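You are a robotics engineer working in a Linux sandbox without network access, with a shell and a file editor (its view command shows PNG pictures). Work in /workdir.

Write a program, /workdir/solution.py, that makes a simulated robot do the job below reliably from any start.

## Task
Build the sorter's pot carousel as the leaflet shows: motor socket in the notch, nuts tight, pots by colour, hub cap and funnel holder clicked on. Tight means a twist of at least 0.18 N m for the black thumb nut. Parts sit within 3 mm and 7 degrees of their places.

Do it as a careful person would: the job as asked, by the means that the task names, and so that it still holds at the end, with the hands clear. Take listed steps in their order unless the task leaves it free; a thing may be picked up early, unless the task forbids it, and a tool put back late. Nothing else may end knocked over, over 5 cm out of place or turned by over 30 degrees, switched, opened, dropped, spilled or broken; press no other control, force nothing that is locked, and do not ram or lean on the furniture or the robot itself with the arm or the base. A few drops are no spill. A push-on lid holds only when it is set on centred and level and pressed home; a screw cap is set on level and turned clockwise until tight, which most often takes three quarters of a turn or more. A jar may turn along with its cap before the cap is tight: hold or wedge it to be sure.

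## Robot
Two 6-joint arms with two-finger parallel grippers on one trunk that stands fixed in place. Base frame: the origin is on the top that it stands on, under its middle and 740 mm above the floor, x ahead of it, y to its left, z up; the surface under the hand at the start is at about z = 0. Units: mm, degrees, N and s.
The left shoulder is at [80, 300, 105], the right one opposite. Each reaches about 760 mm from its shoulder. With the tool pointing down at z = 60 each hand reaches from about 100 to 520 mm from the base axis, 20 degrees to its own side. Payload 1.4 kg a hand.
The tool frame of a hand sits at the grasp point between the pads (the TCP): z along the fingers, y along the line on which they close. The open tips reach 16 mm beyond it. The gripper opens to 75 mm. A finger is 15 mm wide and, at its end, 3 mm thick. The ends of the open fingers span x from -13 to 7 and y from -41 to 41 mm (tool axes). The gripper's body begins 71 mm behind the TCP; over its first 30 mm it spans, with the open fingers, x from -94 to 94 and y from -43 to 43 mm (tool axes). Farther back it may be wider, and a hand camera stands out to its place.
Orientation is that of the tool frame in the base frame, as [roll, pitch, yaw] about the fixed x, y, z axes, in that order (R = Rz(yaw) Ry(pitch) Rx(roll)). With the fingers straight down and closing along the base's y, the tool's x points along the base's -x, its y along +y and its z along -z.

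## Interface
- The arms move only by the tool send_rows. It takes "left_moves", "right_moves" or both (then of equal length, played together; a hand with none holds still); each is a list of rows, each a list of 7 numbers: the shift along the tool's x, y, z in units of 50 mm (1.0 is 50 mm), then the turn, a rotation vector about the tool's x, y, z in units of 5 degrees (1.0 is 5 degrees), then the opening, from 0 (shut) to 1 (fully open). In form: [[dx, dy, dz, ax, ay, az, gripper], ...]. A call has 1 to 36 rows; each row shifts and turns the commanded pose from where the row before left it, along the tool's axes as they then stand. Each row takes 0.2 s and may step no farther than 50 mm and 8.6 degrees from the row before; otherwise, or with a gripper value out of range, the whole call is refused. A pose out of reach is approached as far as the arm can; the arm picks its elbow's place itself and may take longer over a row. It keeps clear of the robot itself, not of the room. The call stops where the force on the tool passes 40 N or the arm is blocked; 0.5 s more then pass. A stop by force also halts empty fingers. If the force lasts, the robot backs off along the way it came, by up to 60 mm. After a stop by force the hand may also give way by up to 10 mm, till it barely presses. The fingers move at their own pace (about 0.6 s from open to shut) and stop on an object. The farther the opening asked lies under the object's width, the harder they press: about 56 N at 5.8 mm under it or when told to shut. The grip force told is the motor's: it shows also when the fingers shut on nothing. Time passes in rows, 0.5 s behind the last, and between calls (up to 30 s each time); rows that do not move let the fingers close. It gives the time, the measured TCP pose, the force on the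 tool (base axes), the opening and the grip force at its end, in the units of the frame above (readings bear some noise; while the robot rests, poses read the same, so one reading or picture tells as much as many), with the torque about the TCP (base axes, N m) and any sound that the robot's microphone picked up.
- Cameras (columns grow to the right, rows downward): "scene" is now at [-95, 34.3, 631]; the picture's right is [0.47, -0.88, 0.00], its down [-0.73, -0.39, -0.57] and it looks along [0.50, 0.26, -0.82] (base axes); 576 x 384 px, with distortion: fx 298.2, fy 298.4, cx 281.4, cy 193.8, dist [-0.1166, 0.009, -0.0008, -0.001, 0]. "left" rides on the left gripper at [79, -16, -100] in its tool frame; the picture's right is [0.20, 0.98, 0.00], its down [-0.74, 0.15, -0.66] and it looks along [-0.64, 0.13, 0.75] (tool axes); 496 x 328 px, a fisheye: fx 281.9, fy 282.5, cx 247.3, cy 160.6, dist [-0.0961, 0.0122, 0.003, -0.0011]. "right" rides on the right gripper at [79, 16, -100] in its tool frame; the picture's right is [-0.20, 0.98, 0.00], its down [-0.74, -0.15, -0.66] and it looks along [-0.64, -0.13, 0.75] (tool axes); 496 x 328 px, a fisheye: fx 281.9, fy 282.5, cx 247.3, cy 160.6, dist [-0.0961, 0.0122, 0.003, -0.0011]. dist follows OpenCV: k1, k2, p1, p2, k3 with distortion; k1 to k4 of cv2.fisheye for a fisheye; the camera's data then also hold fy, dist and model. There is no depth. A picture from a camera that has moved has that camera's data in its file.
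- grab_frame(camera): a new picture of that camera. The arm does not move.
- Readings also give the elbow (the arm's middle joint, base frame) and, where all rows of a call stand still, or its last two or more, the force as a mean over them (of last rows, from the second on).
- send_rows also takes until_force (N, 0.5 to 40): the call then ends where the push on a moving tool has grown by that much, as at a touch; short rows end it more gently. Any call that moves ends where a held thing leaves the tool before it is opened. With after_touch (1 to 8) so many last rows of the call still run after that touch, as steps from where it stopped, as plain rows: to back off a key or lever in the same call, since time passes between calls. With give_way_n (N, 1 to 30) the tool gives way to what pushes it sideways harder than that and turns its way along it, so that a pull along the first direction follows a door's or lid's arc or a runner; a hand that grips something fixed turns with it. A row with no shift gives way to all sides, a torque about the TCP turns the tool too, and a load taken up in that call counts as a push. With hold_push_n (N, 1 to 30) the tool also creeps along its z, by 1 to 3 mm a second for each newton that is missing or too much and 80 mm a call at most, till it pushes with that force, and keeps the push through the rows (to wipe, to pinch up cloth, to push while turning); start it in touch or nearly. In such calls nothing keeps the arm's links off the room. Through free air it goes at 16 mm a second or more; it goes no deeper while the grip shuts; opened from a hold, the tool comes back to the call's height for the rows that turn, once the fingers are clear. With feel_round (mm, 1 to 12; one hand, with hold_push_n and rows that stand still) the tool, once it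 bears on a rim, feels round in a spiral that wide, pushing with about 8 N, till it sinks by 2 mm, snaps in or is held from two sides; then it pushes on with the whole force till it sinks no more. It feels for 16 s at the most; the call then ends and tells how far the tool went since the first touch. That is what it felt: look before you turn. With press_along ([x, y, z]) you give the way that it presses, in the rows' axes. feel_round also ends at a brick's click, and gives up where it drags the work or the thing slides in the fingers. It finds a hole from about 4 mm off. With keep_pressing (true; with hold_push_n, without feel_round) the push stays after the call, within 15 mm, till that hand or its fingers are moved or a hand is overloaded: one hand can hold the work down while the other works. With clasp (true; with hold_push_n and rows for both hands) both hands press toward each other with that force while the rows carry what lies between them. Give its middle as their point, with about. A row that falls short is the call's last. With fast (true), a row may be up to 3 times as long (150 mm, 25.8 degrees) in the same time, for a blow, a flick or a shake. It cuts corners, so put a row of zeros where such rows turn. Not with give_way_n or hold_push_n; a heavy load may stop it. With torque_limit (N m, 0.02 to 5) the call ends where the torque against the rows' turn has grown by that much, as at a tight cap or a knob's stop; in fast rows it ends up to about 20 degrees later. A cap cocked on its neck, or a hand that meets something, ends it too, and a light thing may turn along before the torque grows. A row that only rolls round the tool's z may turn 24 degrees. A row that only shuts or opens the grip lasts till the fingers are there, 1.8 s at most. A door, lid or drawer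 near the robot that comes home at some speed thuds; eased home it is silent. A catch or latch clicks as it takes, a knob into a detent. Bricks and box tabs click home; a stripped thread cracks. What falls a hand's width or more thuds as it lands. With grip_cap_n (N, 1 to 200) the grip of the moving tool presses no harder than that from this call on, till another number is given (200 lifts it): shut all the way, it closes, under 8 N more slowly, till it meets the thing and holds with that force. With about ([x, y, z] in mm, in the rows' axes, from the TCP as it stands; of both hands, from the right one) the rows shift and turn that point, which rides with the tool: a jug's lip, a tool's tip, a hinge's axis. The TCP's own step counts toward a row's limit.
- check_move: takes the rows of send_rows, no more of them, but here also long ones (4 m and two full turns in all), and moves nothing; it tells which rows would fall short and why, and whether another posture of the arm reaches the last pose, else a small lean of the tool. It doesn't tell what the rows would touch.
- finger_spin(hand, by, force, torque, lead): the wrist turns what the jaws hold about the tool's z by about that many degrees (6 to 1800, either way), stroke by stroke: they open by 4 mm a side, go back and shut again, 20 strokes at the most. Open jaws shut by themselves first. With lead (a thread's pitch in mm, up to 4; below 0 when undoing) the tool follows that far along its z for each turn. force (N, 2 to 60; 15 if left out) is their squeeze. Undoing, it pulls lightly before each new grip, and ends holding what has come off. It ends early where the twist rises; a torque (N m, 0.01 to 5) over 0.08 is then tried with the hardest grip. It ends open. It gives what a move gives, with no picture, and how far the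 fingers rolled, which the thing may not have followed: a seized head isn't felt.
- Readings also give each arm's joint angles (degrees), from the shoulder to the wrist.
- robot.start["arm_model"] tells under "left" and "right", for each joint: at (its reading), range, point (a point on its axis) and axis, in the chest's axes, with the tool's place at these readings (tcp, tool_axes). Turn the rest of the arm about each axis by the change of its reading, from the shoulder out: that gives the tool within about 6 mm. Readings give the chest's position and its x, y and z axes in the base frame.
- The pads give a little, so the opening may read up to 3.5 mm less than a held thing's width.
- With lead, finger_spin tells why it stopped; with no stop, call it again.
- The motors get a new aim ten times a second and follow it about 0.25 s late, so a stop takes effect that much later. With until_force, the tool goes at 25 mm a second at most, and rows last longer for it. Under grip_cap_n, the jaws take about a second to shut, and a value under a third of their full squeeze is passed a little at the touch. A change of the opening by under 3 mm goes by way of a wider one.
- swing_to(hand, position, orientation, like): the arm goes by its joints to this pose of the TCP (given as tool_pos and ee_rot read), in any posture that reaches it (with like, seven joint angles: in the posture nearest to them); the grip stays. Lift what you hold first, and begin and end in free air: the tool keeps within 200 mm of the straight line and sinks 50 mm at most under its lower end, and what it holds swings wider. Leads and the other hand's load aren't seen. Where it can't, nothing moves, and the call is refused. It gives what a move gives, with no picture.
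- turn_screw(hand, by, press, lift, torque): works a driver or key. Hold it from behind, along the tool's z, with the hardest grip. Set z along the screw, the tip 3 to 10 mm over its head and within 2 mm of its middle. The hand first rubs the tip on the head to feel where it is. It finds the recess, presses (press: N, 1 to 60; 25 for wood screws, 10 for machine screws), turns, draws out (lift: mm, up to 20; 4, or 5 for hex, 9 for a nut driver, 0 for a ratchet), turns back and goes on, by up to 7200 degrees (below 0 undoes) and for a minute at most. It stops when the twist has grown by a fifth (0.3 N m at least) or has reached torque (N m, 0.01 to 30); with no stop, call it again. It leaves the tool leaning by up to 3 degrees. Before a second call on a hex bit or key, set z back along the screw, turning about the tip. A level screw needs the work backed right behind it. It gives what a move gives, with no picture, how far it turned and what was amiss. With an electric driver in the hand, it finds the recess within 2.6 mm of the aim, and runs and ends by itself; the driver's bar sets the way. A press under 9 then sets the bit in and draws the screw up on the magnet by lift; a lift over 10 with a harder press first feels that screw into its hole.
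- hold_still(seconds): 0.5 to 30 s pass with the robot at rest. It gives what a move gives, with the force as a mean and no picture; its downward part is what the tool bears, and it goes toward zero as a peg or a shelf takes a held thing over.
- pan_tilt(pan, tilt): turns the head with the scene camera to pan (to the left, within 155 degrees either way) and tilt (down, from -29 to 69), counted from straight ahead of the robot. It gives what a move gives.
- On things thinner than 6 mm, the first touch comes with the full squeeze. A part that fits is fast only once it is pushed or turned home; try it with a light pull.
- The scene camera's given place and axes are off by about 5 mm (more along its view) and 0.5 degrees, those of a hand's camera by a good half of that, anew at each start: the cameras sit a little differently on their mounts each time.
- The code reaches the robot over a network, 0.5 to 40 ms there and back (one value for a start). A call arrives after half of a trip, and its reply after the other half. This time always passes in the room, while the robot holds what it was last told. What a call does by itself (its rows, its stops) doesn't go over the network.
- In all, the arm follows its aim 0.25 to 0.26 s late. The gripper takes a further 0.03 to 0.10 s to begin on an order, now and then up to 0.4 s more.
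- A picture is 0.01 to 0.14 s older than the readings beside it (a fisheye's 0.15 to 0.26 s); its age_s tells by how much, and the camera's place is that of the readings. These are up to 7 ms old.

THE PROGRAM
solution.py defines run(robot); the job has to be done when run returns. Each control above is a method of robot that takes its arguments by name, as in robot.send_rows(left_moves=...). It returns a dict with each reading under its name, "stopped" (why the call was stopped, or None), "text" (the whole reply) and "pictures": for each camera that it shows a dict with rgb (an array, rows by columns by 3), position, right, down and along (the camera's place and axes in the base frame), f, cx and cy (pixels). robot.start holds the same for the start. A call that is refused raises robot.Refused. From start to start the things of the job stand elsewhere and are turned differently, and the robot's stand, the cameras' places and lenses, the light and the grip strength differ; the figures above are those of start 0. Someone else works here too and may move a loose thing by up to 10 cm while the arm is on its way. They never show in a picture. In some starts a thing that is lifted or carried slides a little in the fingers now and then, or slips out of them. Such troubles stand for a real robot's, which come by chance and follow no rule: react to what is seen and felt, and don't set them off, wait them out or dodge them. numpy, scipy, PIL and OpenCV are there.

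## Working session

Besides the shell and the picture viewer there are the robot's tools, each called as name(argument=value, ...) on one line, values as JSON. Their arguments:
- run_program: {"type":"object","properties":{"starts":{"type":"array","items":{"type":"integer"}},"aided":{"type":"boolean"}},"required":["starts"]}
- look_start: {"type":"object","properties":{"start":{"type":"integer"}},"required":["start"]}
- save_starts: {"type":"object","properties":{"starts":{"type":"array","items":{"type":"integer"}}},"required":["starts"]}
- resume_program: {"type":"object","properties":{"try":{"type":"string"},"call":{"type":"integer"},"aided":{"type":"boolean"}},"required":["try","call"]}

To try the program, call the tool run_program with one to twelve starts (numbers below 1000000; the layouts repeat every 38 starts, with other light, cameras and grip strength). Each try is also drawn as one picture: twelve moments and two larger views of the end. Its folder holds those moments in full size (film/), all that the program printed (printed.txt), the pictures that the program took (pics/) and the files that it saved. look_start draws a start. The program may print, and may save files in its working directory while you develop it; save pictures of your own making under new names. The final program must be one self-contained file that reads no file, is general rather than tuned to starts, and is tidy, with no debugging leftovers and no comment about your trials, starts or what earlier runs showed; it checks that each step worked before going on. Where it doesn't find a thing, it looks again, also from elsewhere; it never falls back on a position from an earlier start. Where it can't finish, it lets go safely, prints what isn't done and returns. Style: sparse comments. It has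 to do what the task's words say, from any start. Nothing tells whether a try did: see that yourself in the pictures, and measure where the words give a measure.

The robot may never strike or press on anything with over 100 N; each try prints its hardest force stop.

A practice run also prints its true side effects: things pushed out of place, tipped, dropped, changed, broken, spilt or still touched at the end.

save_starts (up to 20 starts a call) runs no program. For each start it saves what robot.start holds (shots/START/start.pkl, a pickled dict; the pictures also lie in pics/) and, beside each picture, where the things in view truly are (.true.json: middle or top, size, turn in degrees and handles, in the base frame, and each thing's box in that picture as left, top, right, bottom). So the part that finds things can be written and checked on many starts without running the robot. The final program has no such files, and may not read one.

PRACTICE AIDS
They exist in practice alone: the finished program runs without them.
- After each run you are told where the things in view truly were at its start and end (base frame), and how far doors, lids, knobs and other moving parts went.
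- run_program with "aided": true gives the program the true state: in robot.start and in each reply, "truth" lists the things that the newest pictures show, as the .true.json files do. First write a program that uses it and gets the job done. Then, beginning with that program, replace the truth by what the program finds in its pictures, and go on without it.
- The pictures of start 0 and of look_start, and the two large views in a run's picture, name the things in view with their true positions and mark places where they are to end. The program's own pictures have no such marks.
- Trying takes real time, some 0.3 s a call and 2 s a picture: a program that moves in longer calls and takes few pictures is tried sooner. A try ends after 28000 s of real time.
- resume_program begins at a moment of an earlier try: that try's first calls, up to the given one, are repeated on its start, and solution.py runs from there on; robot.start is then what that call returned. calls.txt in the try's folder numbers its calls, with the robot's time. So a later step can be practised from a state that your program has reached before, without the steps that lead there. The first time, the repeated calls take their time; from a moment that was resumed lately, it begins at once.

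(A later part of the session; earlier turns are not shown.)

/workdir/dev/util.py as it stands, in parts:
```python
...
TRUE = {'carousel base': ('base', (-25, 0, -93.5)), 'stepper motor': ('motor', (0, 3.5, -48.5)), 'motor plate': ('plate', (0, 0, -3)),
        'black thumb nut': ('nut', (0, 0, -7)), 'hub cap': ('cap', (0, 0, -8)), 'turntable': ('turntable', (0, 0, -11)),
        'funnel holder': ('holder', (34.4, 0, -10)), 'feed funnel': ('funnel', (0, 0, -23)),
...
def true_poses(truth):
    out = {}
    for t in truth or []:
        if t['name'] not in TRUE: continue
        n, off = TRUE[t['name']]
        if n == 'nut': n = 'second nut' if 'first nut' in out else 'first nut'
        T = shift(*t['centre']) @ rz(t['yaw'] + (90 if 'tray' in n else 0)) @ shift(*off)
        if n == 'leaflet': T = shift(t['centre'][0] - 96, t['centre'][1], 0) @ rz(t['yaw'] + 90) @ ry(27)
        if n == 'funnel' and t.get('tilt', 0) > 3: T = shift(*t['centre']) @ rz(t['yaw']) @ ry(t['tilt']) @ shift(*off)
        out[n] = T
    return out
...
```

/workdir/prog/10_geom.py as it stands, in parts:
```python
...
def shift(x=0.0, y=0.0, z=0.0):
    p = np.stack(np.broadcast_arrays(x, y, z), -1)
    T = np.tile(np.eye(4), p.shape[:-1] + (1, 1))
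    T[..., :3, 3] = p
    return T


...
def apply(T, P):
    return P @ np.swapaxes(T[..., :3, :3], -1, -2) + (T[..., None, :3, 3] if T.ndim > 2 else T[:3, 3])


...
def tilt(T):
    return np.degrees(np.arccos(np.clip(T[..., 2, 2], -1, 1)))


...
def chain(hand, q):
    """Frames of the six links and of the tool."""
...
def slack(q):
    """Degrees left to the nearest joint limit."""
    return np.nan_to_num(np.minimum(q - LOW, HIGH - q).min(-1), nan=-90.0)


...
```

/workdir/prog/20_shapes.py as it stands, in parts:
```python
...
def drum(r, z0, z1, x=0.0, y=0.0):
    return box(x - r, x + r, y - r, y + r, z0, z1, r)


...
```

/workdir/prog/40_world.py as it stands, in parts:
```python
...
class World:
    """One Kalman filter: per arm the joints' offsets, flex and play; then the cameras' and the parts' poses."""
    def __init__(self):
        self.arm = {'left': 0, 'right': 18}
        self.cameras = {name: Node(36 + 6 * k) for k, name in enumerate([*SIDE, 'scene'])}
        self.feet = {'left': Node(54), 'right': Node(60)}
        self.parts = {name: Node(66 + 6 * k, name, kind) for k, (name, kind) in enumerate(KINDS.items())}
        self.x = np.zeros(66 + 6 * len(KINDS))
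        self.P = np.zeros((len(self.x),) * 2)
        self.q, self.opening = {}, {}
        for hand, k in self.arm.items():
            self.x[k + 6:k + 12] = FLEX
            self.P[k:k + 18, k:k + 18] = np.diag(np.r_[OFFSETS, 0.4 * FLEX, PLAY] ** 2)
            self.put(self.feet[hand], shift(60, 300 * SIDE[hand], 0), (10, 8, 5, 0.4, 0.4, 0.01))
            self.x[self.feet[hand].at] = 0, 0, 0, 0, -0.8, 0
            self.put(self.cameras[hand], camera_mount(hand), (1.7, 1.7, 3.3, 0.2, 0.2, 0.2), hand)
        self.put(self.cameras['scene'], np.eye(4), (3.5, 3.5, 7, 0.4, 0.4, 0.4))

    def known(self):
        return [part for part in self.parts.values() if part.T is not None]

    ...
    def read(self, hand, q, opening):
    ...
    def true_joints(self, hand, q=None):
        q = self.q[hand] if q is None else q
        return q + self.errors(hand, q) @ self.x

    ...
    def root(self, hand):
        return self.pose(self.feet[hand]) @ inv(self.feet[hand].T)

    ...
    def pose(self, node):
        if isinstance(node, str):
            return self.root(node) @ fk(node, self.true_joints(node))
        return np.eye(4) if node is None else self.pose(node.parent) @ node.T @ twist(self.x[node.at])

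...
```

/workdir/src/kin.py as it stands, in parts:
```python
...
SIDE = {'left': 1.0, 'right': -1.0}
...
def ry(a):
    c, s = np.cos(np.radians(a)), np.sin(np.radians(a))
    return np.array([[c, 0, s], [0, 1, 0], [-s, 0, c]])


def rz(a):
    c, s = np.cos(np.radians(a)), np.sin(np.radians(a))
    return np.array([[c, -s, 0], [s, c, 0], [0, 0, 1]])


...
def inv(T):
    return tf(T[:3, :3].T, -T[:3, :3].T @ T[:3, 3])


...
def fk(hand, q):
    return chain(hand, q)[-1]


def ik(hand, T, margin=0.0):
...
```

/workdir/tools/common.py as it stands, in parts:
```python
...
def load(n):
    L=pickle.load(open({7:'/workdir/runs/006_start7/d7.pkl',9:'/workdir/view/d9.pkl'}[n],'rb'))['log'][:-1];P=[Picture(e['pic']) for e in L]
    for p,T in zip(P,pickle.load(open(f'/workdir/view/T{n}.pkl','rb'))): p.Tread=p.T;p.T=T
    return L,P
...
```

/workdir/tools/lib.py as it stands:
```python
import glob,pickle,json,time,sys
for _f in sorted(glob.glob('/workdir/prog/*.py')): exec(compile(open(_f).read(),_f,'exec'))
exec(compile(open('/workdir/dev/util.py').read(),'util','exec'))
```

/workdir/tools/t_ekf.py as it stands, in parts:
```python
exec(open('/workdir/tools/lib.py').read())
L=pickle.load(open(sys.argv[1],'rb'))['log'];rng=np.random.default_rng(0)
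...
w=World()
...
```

```bash
cd /workdir
sed -i 's/^PLAY = .*/PLAY = np.array([0.15, 0.13, 0.13, 0.17, 0.17, 0.22])/; s/0, 0, 0, 0, -0.8, 0/0, 0, 0, 0, -0.95, 0/' prog/40_world.py && cat > prog/50_plan.py <<'E'


# ---------------------------------------------------------------- clearance and paths

def finger_balls():
    rows = np.array([(-72, 3, -85, 3, 27), (-38, 7, -54.5, 2.7, 18), (-11, 7, -30, 1, 7), (4, 7, -16, 0, 4.3), (16, 7, -7, 0, 3)])
    balls = []
    for z in (14.5, 10, 4, -3, -11, -20, -30, -42, -55, -67):
        front, back, inner, outer = (np.interp(z, rows[:, 0], rows[:, k]) for k in range(1, 5))
        r = (outer - inner) / 2
        balls += [(x, inner + r, z, r) for x in np.linspace(back + r, front - r, 3 if z > 12 else 4 if z > 0 else 5)]
    return np.array(balls)


def solid_balls(solids):
    balls = []
    for *centre, hx, hy, hz, corner in solids:
        r = min(hx, hy, hz, 8)
        axes = [np.linspace(r - h, h - r, 1 + int(np.ceil(2 * (h - r) / 13))) for h in (hx, hy, hz)]
        P = np.stack(np.meshgrid(*axes), -1).reshape(-1, 3)
        if corner:
            P[:, :2] *= np.minimum(1, (hx - r) / (norm(P[:, :2], axis=1, keepdims=True) + 1e-9))
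        balls.append(np.c_[P + centre, np.full(len(P), r)])
    return np.vstack(balls)


FINGER_BALLS = finger_balls()
LINK_BALLS = {4: [(0, 0, 0, 46), (-35, 0, 0, 42), (30, 0, 0, 38)], 3: [(0, 0, 0, 48)],
              2: [(0, 0, 0, 52), (-45, 0, 45, 48), (-60, 0, 110, 38), (-60, 0, 175, 38)],
              1: [(0, 0, z, 42) for z in (70, 130, 195)]}
FIXED = [drum(42, 0, 800, -20, 0), drum(58, 0, 45, -20, 0), box(700, 800, -2000, 2000, 0, 900)]
FIXED += [s for y in (-300, 300) for s in (drum(47, 0, 150, 60, y), box(22, 98, y - 102, y + 102, 0, 8))]
UPPER_ARM = [0, 0, 132, 32, 40, 150, 20]


def hand_balls(hand, opening):
    s, finger = SIDE[hand], FINGER_BALLS + (0, opening / 2, 0, 0)
    body = [(x, y, -83, 14) for x in (-80, -56, -32, -9) for y in (-31, 0, 31)]
    body += [(-44, 0, -122, 40), (-80, 0, -105, 20), (80, -16 * s, -108, 20), (45, -12 * s, -118, 9), (15, -8 * s, -122, 9)]
    return np.vstack([finger, finger * (1, -1, 1, 1), body])


def arm_balls(frames):
    balls = [(apply(frames[k], np.array(b, float)[:, :3]), np.array(b)[:, 3]) for k, b in LINK_BALLS.items()]
    return np.concatenate([b[0] for b in balls], -2), np.concatenate([b[1] for b in balls])


def box_distance(Q, solids):
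    """Signed distance of points, given from the solids' middles in their axes."""
    corner = solids[..., 6]
    x, y, z = (np.abs(Q[..., k]) - solids[..., 3 + k] for k in range(3))
    x, y = x + corner, y + corner
    flat = np.sqrt(np.maximum(x, 0) ** 2 + np.maximum(y, 0) ** 2) + np.minimum(np.maximum(x, y), 0) - corner
    return np.sqrt(np.maximum(flat, 0) ** 2 + np.maximum(z, 0) ** 2) + np.minimum(np.maximum(flat, z), 0)


class Room:
    """What one arm has to keep clear of, as things stand now."""

    def __init__(self, world, hand, without=()):
        self.world, self.hand, self.root = world, hand, world.root(hand)
        things = [(np.eye(4), np.array(FIXED, float))]
        things += [(world.pose(p), p.kind.solids) for p in world.known() if p not in without and p.parent != hand]
        self.solids = np.vstack([s for _, s in things]).astype(np.float32)
        self.back = np.array([inv(T @ shift(*s[:3])) for T, solids in things for s in solids], np.float32)
        self.reach = norm(self.solids[:, 3:6], axis=1)
        other = 'left' if hand == 'right' else 'right'
        frames = [world.root(other) @ T for T in chain(other, world.true_joints(other))]
        P, r = arm_balls(frames)
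        grip = np.array([(-10, 0, -10, 45), (-35, 0, -70, 75), (70, 0, -108, 38)], float)
        self.other = np.vstack([np.c_[P, r], np.c_[apply(frames[6], grip[:, :3]), grip[:, 3]]])

    def joints(self, T):
        return ik(self.hand, inv(self.root) @ T)

    def tool(self, q):
        return self.root @ fk(self.hand, q)

    def distance(self, P, first=0):
        """Distance to the nearest solid, up to 60 mm, of points P[group, point]."""
        P, back, solids = P.astype(np.float32), self.back[first:], self.solids[first:]
        middle = P.mean(1)
        near = box_distance(np.einsum('mij,nj->nmi', back[:, :3, :3], middle) + back[:, :3, 3], solids)
        i, m = np.nonzero(near < norm(P - middle[:, None], axis=2).max(1)[:, None] + 60)
        out = np.full(P.shape[:2], 100, np.float32)
        if len(i):
            d = box_distance(apply(back[m], P[i]), solids[m, None])
            starts = np.flatnonzero(np.diff(i, prepend=-1))
            out[i[starts]] = np.minimum.reduceat(d, starts)
        return out

    def clearance(self, q, opening, load=None):
        """The least gaps, at these joint angles, of the finger tips and of all else; load is balls in the tool's axes."""
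        frames = [self.root @ T for T in chain(self.hand, np.atleast_2d(q))]
        balls = hand_balls(self.hand, opening)
        tips = balls[:, 2] > 0
        if load is not None:
            balls, tips = np.vstack([balls, load]), np.r_[tips, np.ones(len(load), bool)]
        P = apply(frames[6], balls[:, :3])
        own = box_distance(apply(inv(frames[1]), P) - UPPER_ARM[:3], np.array(UPPER_ARM)) - 8
        gap = np.minimum(np.minimum(self.distance(P), P[..., 2]), own) - balls[:, 3]
        A, r = arm_balls(frames)
        arm = np.minimum(self.distance(A, len(FIXED)), A[..., 2]) - r
        arm[:, :-3] = np.minimum(arm[:, :-3], self.distance(A[:, :-3]) - r[:-3])
        A, r = np.concatenate([A, P[:, ::3]], 1), np.r_[r, balls[::3, 3] + 10]
        other = (norm(A[:, :, None] - self.other[:, :3], axis=3) - self.other[:, 3]).min(2) - r - 15
        return gap[:, tips].min(1), np.min([gap[:, ~tips].min(1), arm.min(1), other.min(1)], 0)

    def path(self, start, goal, opening, load=None, margin=22.0):
        """Joint waypoints that keep a margin, which shrinks near the two ends to what these have."""
        ends = np.array([start, goal])
        tips, gaps = self.tool(ends)[:, :3, 3], np.min(self.clearance(ends, opening, load), 0) - 1.5
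        rng = np.random.default_rng(0)

        def free(a, b):
            q = a + (b - a) * np.linspace(0, 1, 2 + int(np.abs((b - a) * (1, 1, 1, 0.6, 0.5, 0.4)).max() / 1.5))[:, None]
            for part in (q[2::5], q):
                if len(part):
                    away = norm(self.tool(part)[:, None, :3, 3] - tips, axis=2)
                    need = np.minimum((gaps + 0.22 * np.maximum(away - 8, 0)).min(1), margin)
                    if np.any(np.min(self.clearance(part, opening, load), 0) < need):
                        return False
            return True

        def lifted(q):
            if rng.random() < 0.5:
                back = shift(0, 0, rng.uniform(20, 110)) @ self.tool(q) @ shift(0, 0, -rng.uniform(0, 50))
                if slack(self.joints(back)) > 2:
                    return self.joints(back)
            step = rng.uniform((-8, -35, -30, -25, -12, -20), (8, 3, 15, 25, 12, 20)) * rng.uniform(0.2, 1.5)
            return np.clip(q + step, LOW + 3, HIGH - 3)

        if free(start, goal):
            return [goal]
        trees = [[[start]], [[goal]]]
        for k in range(500):
            mine, theirs = trees[k % 2], trees[1 - k % 2]
            branch = mine[rng.integers(len(mine)) if k > 40 else 0]
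            q = lifted(branch[-1])
            if k > 60 and k % 3 == 0:
                q = q + (theirs[0][0] - q) * rng.uniform(0, 1, 6) * (1, 0, 0, 0, 1, 1)
            if free(branch[-1], q):
                mine.append(branch + [q])
                for twig in sorted(theirs, key=lambda t: norm(t[-1] - q))[:3]:
                    if free(q, twig[-1]):
                        way = (mine[-1] + twig[::-1])[::-1 if k % 2 else 1]
                        for i in range(len(way) - 2, 0, -1):
                            if free(way[i - 1], way[i + 1]):
                                del way[i]
                        return way[1:]
        return None


def strain(q):
    """A cost for postures near a joint's limit, a stretched elbow or a wrist over the shoulder."""
    ease = np.minimum(q - LOW, HIGH - q)
    cost = (np.maximum(9 - ease, 0) ** 2).sum(-1) / 40 + np.maximum(45 - q[..., 2], 0) ** 2 / 400
    cost = cost + (np.maximum(np.abs(q[..., 4] - 90) - 20, 0) / 25) ** 2 + (q[..., 5] / 200) ** 2 + (q[..., 0] / 200) ** 2
    return np.where((slack(q) > 2.5) & (np.abs(q[..., 4] - 90) < 72), cost, np.inf)


def squeeze(tips, rest):
    """A cost for narrow gaps at the finger tips and elsewhere."""
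    cost = np.maximum(4 - tips, 0) ** 2 / 12 + np.maximum(14 - rest, 0) ** 2 / 40
    return np.where((tips > 0.2) & (rest > 1.5), cost, np.inf)


# ---------------------------------------------------------------- grasps and their sequence

SEATS = {'motor': shift(0, 0, 21), 'plate': shift(0, 0, 61), 'first nut': shift(50, 0, 67), 'second nut': shift(-50, 0, 67),
         'turntable': shift(0, 0, 87), 'cap': shift(0, 0, 109),
         **{f'{c} pot': rz(a) @ shift(59, 0, 91) for c, a in COLOURS.items()},
         'holder': shift(112, 0, 171), 'funnel': shift(59, 0, 145.4)}
ENTRY = {'motor': 13.4, 'plate': 57, 'nut': 6.5, 'turntable': 31, 'cap': 9, 'pot': 7.2, 'holder': 15.5, 'funnel': 32}
SPREAD = 16


def sort_of(part):
    return part.name.split()[-1]


class Grasps:
    """All grasps of a part; those that its symmetry makes alike share a family."""

    def __init__(self, part):
        self.part, period = part, 360 // (part.kind.turns or 24)
        rows = [(grip, azimuth, lean) for grip in part.kind.grips for azimuth in grip.azimuths for lean in grip.leans]
        self.grip, self.lean = [row[0] for row in rows], np.array([row[2] for row in rows], float)
        self.pose = np.array([grip.pose(azimuth, lean) for grip, azimuth, lean in rows])
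        self.family = np.unique([(a % period, lean) for _, a, lean in rows], axis=0, return_inverse=True)[1].ravel()
        self.opening = min(self.grip[0].width + SPREAD, 75)

    def costs(self, room, T, rise, check=True):
        """The cost of each grasp with the part at T, and at rise mm over it."""
        tool = T[..., None, :, :] @ self.pose
        q = [room.joints(P) for P in (tool, shift(0, 0, rise) @ tool, tool @ shift(0, 0, -22))]
        cost = strain(q[0]) + 0.3 * strain(q[1]) + 0.1 * strain(q[2]) + np.minimum(np.abs(self.lean) / 24, 2) ** 2
        cost = np.where(tool[..., 2, 2] < -0.2, cost, np.inf)
        for k in range(3 if check else 0):
            ok = np.isfinite(cost)
            if ok.any():
                cost[ok] += squeeze(*room.clearance(q[k][ok], self.opening)) * (1 if k == 0 else 0.3)
        return cost

    def best(self, cost):
        """The least cost in each family."""
        order = np.argsort(self.family, kind='stable')
        return np.minimum.reduceat(cost[..., order], np.flatnonzero(np.diff(self.family[order], prepend=-1)), -1)


def resting(kind, T, floor):
    """The pose T, raised or lowered till the part touches the floor."""
    return shift(0, 0, floor - apply(T, kind.shape.points)[..., 2].min(-1)) @ T


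def floor_at(world, p):
    trays = [world.pose(t) for t in world.known() if 'tray' in t.name]
    return 4.0 if any(np.all(np.abs(apply(inv(T), np.r_[p[:2], 0])[:2]) < (138, 143)) for T in trays) else 0.0


def free_spots(world, room, part, count=14):
    ys = [world.pose(p)[1, 3] for p in world.known() if 'tray' in p.name or p.name == 'base']
    grid = np.mgrid[150:451:15, min(ys) - 60:max(ys) + 60:15].reshape(2, -1).T
    gap = room.distance(np.c_[grid, np.full(len(grid), 9.0)][:, None], 0, 6)[:, 0]
    gap = gap - norm(part.kind.shape.points[:, :2] - part.kind.shape.middle[:2], axis=1).max()
    spots = []
    for k in np.argsort(np.abs(grid[:, 1]) / 12 - np.minimum(gap, 45)):
        if gap[k] > 12 and len(spots) < count and all(norm(grid[k] - s) > 55 for s in spots):
            spots.append(grid[k])
    return spots


def staging(world, room, part):
    """Poses to put a part down in on its way, the poses that it then rests in, and what each costs."""
    kind, stops = part.kind, []
    for p in free_spots(world, room, part):
        floor = floor_at(world, p)
        for yaw in range(0, 360 // (kind.turns or 24), 15):
            T = resting(kind, shift(*p, 0) @ rz(yaw) @ shift(*-kind.shape.middle), floor)
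            stops.append((T, T, 3.0 if part.name == 'funnel' else 0.0))
        if part.name == 'funnel' and tilt(world.pose(part)) > 30:
            for yaw in range(0, 360, 20):
                lying, tipped = (resting(kind, shift(*p, 0) @ rz(yaw) @ ry(a) @ shift(0, 0, -23), floor) for a in (68, 100))
                stops += [(lying, lying, 1.0), (tipped, lying, 4.0)]
    return [np.array(column) for column in zip(*stops)]


def next_leg(world, part, goal, barred=()):
    """The hand, the grasp and the pose to bring the part to next: the goal, or a stop on the way to it."""
    grasps, now, rise = Grasps(part), world.pose(part), ENTRY[sort_of(part)] + 5
    rooms = [Room(world, hand, [part]) for hand in SIDE]
    for room in rooms:
        room.other = room.other + (0, 0, 1e4, 0)
    pick = np.array([grasps.costs(room, now, 20) for room in rooms])
    for hand, tool in barred:
        alike = norm((now @ grasps.pose - tool)[:, :3, :3], axis=(1, 2)) < 0.3
        pick[list(SIDE).index(hand), alike] += 8
    first = grasps.best(pick)
    last = grasps.best(np.array([grasps.costs(room, goal, rise) for room in rooms]))
    total, stop = first + last, None
    if total.min() > 5:
        put, get, extra = staging(world, rooms[0], part)
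        down, up = (np.stack([grasps.best(grasps.costs(room, T, 20, False)) for room in rooms], 1) for T in (put, get))
        checked = set()
        while True:
            one = (up + last).min((1, 2)) + extra + 5
            onward = (down + one[:, None, None]).min(0)
            two = (up + onward).min((1, 2)) + extra + 5
            ways = first + down + np.minimum(one, two)[:, None, None]
            k = int(np.argmin(ways.min((1, 2))))
            if ways[k].min() >= total.min():
                break
            todo = {k}
            if two[k] < one[k]:
                family = np.unravel_index(np.argmin(up[k] + onward), onward.shape)
                todo.add(int(np.argmin(down[:, family[0], family[1]] + one)))
            if todo <= checked:
                total, stop = ways[k], put[k]
                break
            for k in todo - checked:
                down[k], up[k] = ([grasps.best(grasps.costs(room, T[k], 20)) for room in rooms] for T in (put, get))
            checked |= todo
    if not np.isfinite(total.min()):
        return None
    h, family = np.unravel_index(np.argmin(total), total.shape)
    k = int(np.argmin(np.where(grasps.family == family, pick[h], np.inf)))
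    return list(SIDE)[h], grasps.grip[k], grasps.pose[k], stop, total.min()
E
python3 - <<'E'
p='/workdir/prog/50_plan.py';s=open(p).read()
s=s.replace('''    def distance(self, P, first=0):
        """Distance to the nearest solid, up to 60 mm, of points P[group, point]."""
        P, back, solids = P.astype(np.float32), self.back[first:], self.solids[first:]''','''    def distance(self, P, among=slice(None), within=60):
        """Distance of points P[group, point] to the nearest solid, where that lies within so many mm."""
        P, back, solids = P.astype(np.float32), self.back[among], self.solids[among]''')
s=s.replace("max(1)[:, None] + 60)","max(1)[:, None] + within)").replace("np.full(P.shape[:2], 100, np.float32)","np.full(P.shape[:2], 200, np.float32)")
s=s.replace("self.distance(A, len(FIXED))","self.distance(A, slice(len(FIXED), None), 80)").replace("self.distance(A[:, :-3]) - r[:-3]","self.distance(A[:, :-3], slice(len(FIXED)), 80) - r[:-3]")
s=s.replace("gap = room.distance(np.c_[grid, np.full(len(grid), 9.0)][:, None], 0, 6)[:, 0]","floors = (room.solids[:, 5] == 2) & (room.solids[:, 3] > 100)\n    gap = room.distance(np.c_[grid, np.full(len(grid), 8.0)][:, None], ~floors, 150)[:, 0]")
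s=s.replace("        self.reach = norm(self.solids[:, 3:6], axis=1)\n","")
open(p,'w').write(s)
E
cat >> dev/util.py <<'E'
def all_truth(n):
    import json, glob
    seen = {}; nuts = []
    for f in sorted(glob.glob(f'/workdir/shots/{n % 38}/pics/*.true.json')):
        t = json.load(open(f))
        for x in (t if isinstance(t, list) else t['things']):
            if 'nut' in x['name']:
                if all(norm(np.subtract(x['centre'], o['centre'])) > 8 for o in nuts): nuts.append(x)
            else: seen[x['name']] = x
    TP = true_poses([*seen.values(), *nuts]); y = TP['plate'][1, 3]
    TP.setdefault('white tray', TP['plate'] @ rz(90) @ shift(8, -35, -12))
    TP.setdefault('grey tray', TP['turntable'] @ rz(90) @ shift(-38, -42, -4))
    TP.setdefault('basket', shift(340, y - 334, 0)); TP.setdefault('leaflet', shift(515, y + 238, 0) @ ry(27))
    return TP
E
cat > tools/t_plan.py <<'E'
exec(open('/workdir/tools/lib.py').read())
names=sys.argv[2].split(',') if len(sys.argv)>2 else list(SEATS)
for n in eval(sys.argv[1]):
    TP=all_truth(n);w=World();t0=time.time();out=''
    for h in SIDE: w.read(h,np.array([0,-30,60,80,90,0.]),75)
    for k,T in TP.items(): w.put(w.parts[k],T,np.zeros(6))
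    for k in SEATS:
        p=w.parts[k];goal=TP['base']@SEATS[k]
        if p.T is None: out+=f' {k}?';continue
        if k in names:
          out+=f' {k[:3]}:'
          for leg in range(4):
            r=next_leg(w,p,goal)
            if r is None: out+='FAIL';break
            lean=np.degrees(np.arctan2(-r[2][2,0],-r[2][2,2]))
            out+=f'{r[0][0]}{lean:.0f}'+(f'({r[4]:.0f})' if r[4]>3 else '')
            if r[3] is None: break
            out+='>';T=r[3]
            if 90<tilt(T)<110: T=resting(p.kind,T@shift(0,0,23)@ry(-32)@shift(0,0,-23),0)
            w.put(p,T,np.zeros(6))
        w.put(p,goal,np.zeros(6))
    print(n,f'{time.time()-t0:.0f}s',out,flush=True)
E
export OMP_NUM_THREADS=1 OPENBLAS_NUM_THREADS=1; (python3 tools/t_plan.py "range(0,19)" > /tmp/p1.txt 2>&1 & python3 tools/t_plan.py "range(19,38)" > /tmp/p2.txt 2>&1; wait); cat /tmp/p1.txt /tmp/p2.txt
```

```text
0 3s  mot:l0 pla:l-6 fir:l12 sec:l0 tur:l12 cap:l0 blu:l0 gre:l0 yel:l6 red:l0 hol:l36(6) fun:l24
1 1s  mot:l0 pla:l6 fir:l12 sec:l0 tur:l12 cap:l0 blu:l6 gre:l0 yel:l0 red:l0 hol:l24 fun:l18
2 2s  mot:l0 pla:l0 fir:l12 sec:l0 tur:l12 cap:l6 blu:l6 gre:l6 yel:l0 red:l0 hol:l18 fun:l30(3)
3 2s  mot:r0 pla:r6 fir:r0 sec:r0 tur:l18 cap:r12 blu:r18 gre:l12 yel:l12 red:r24(3) hol:r24 fun:r24
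4 2s  mot:l0 pla:l6 fir:l-12 sec:l0 tur:l0 cap:l0 blu:l0 gre:l0 yel:l0 red:l6 hol:l12(7)>l18 fun:l30(3)
5 2s  mot:l0 pla:l-6 fir:l12 sec:l0 tur:l12 cap:l0 blu:l0 gre:l0 yel:l0 red:l0 hol:l30(3) fun:l24
6 2s  mot:l0 pla:l6 fir:l12 sec:l0 tur:l12 cap:l0 blu:l0 gre:l0 yel:l6 red:l0 hol:l0(7)>l24 fun:l24
7 6s  mot:l0 pla:l12 fir:l0 sec:l36(5) tur:l0 cap:l-6 blu:l-6 gre:l0 yel:l6 red:l6 hol:FAIL fun:r72(9)
8 2s  mot:l0 pla:l12 fir:l-12 sec:r24(4) tur:l0 cap:l0 blu:l0 gre:l0 yel:l0 red:l6 hol:r0(7)>l18 fun:r48(8)
9 5s  mot:l0 pla:l6 fir:l0 sec:l12 tur:l0 cap:l0 blu:l0 gre:l0 yel:l0 red:l6 hol:r0(7)>l18 fun:FAIL
10 1s  mot:l0 pla:l-6 fir:l6 sec:l30(4) tur:l0 cap:l0 blu:l0 gre:l0 yel:l0 red:l0 hol:l18 fun:l24
11 5s  mot:l0 pla:l6 fir:l-12 sec:l0 tur:l0 cap:l0 blu:l0 gre:l0 yel:l0 red:l6 hol:l18 fun:r72(12)
12 2s  mot:l0 pla:l-6 fir:l12 sec:l6 tur:l0 cap:l0 blu:l0 gre:l6 yel:l6 red:l0 hol:r12(9)>l24 fun:l24
13 2s  mot:l0 pla:l-6 fir:l-12 sec:l18 tur:l0 cap:l6 blu:l0 gre:l0 yel:l6 red:l0 hol:r6(7)>l18 fun:l30(4)
Traceback (most recent call last):
  File "/workdir/tools/t_plan.py", line 13, in <module>
    r=next_leg(w,p,goal)
  File "/workdir/prog/50_plan.py", line 262, in next_leg
    put, get, extra = staging(world, rooms[0], part)
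    ^^^^^^^^^^^^^^^
ValueError: not enough values to unpack (expected 3, got 0)
19 2s  mot:l0 pla:l6 fir:l-12 sec:l-6 tur:l0 cap:l0 blu:l0 gre:l0 yel:l0 red:l6 hol:l18 fun:l24
20 2s  mot:r0 pla:r6 fir:r0 sec:r-12 tur:l18 cap:r6 blu:r0 gre:r0 yel:l12 red:r18 hol:r30(4) fun:r24
Traceback (most recent call last):
  File "/workdir/tools/t_plan.py", line 13, in <module>
    r=next_leg(w,p,goal)
  File "/workdir/prog/50_plan.py", line 262, in next_leg
    put, get, extra = staging(world, rooms[0], part)
    ^^^^^^^^^^^^^^^
ValueError: not enough values to unpack (expected 3, got 0)
```

```bash
cd /workdir && ls && wc -l prog/*.py dev/*.py tools/*.py
```

```text
dev
pics
prog
runs
shots
solution.py
src
start0
tools
view
  161 prog/10_geom.py
  215 prog/20_shapes.py
  217 prog/30_view.py
  172 prog/40_world.py
  287 prog/50_plan.py
   57 dev/util.py
   25 tools/chk.py
   60 tools/common.py
   60 tools/dfit.py
   29 tools/ffit.py
    9 tools/fing.py
   41 tools/kfit.py
    3 tools/lib.py
   43 tools/models.py
   16 tools/mont.py
   10 tools/o1.py
   12 tools/o2.py
   20 tools/o3.py
    8 tools/o4.py
   13 tools/o5.py
   12 tools/o6.py
   23 tools/o7.py
    8 tools/o8.py
    5 tools/o9.py
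   20 tools/pnp.py
   40 tools/sfm.py
   23 tools/sfm2.py
   18 tools/sfm3.py
   14 tools/showlog.py
   29 tools/t_ekf.py
   14 tools/t_lash.py
   22 tools/t_plan.py
   14 tools/tab.py
   17 tools/ws.py
 1717 total
```

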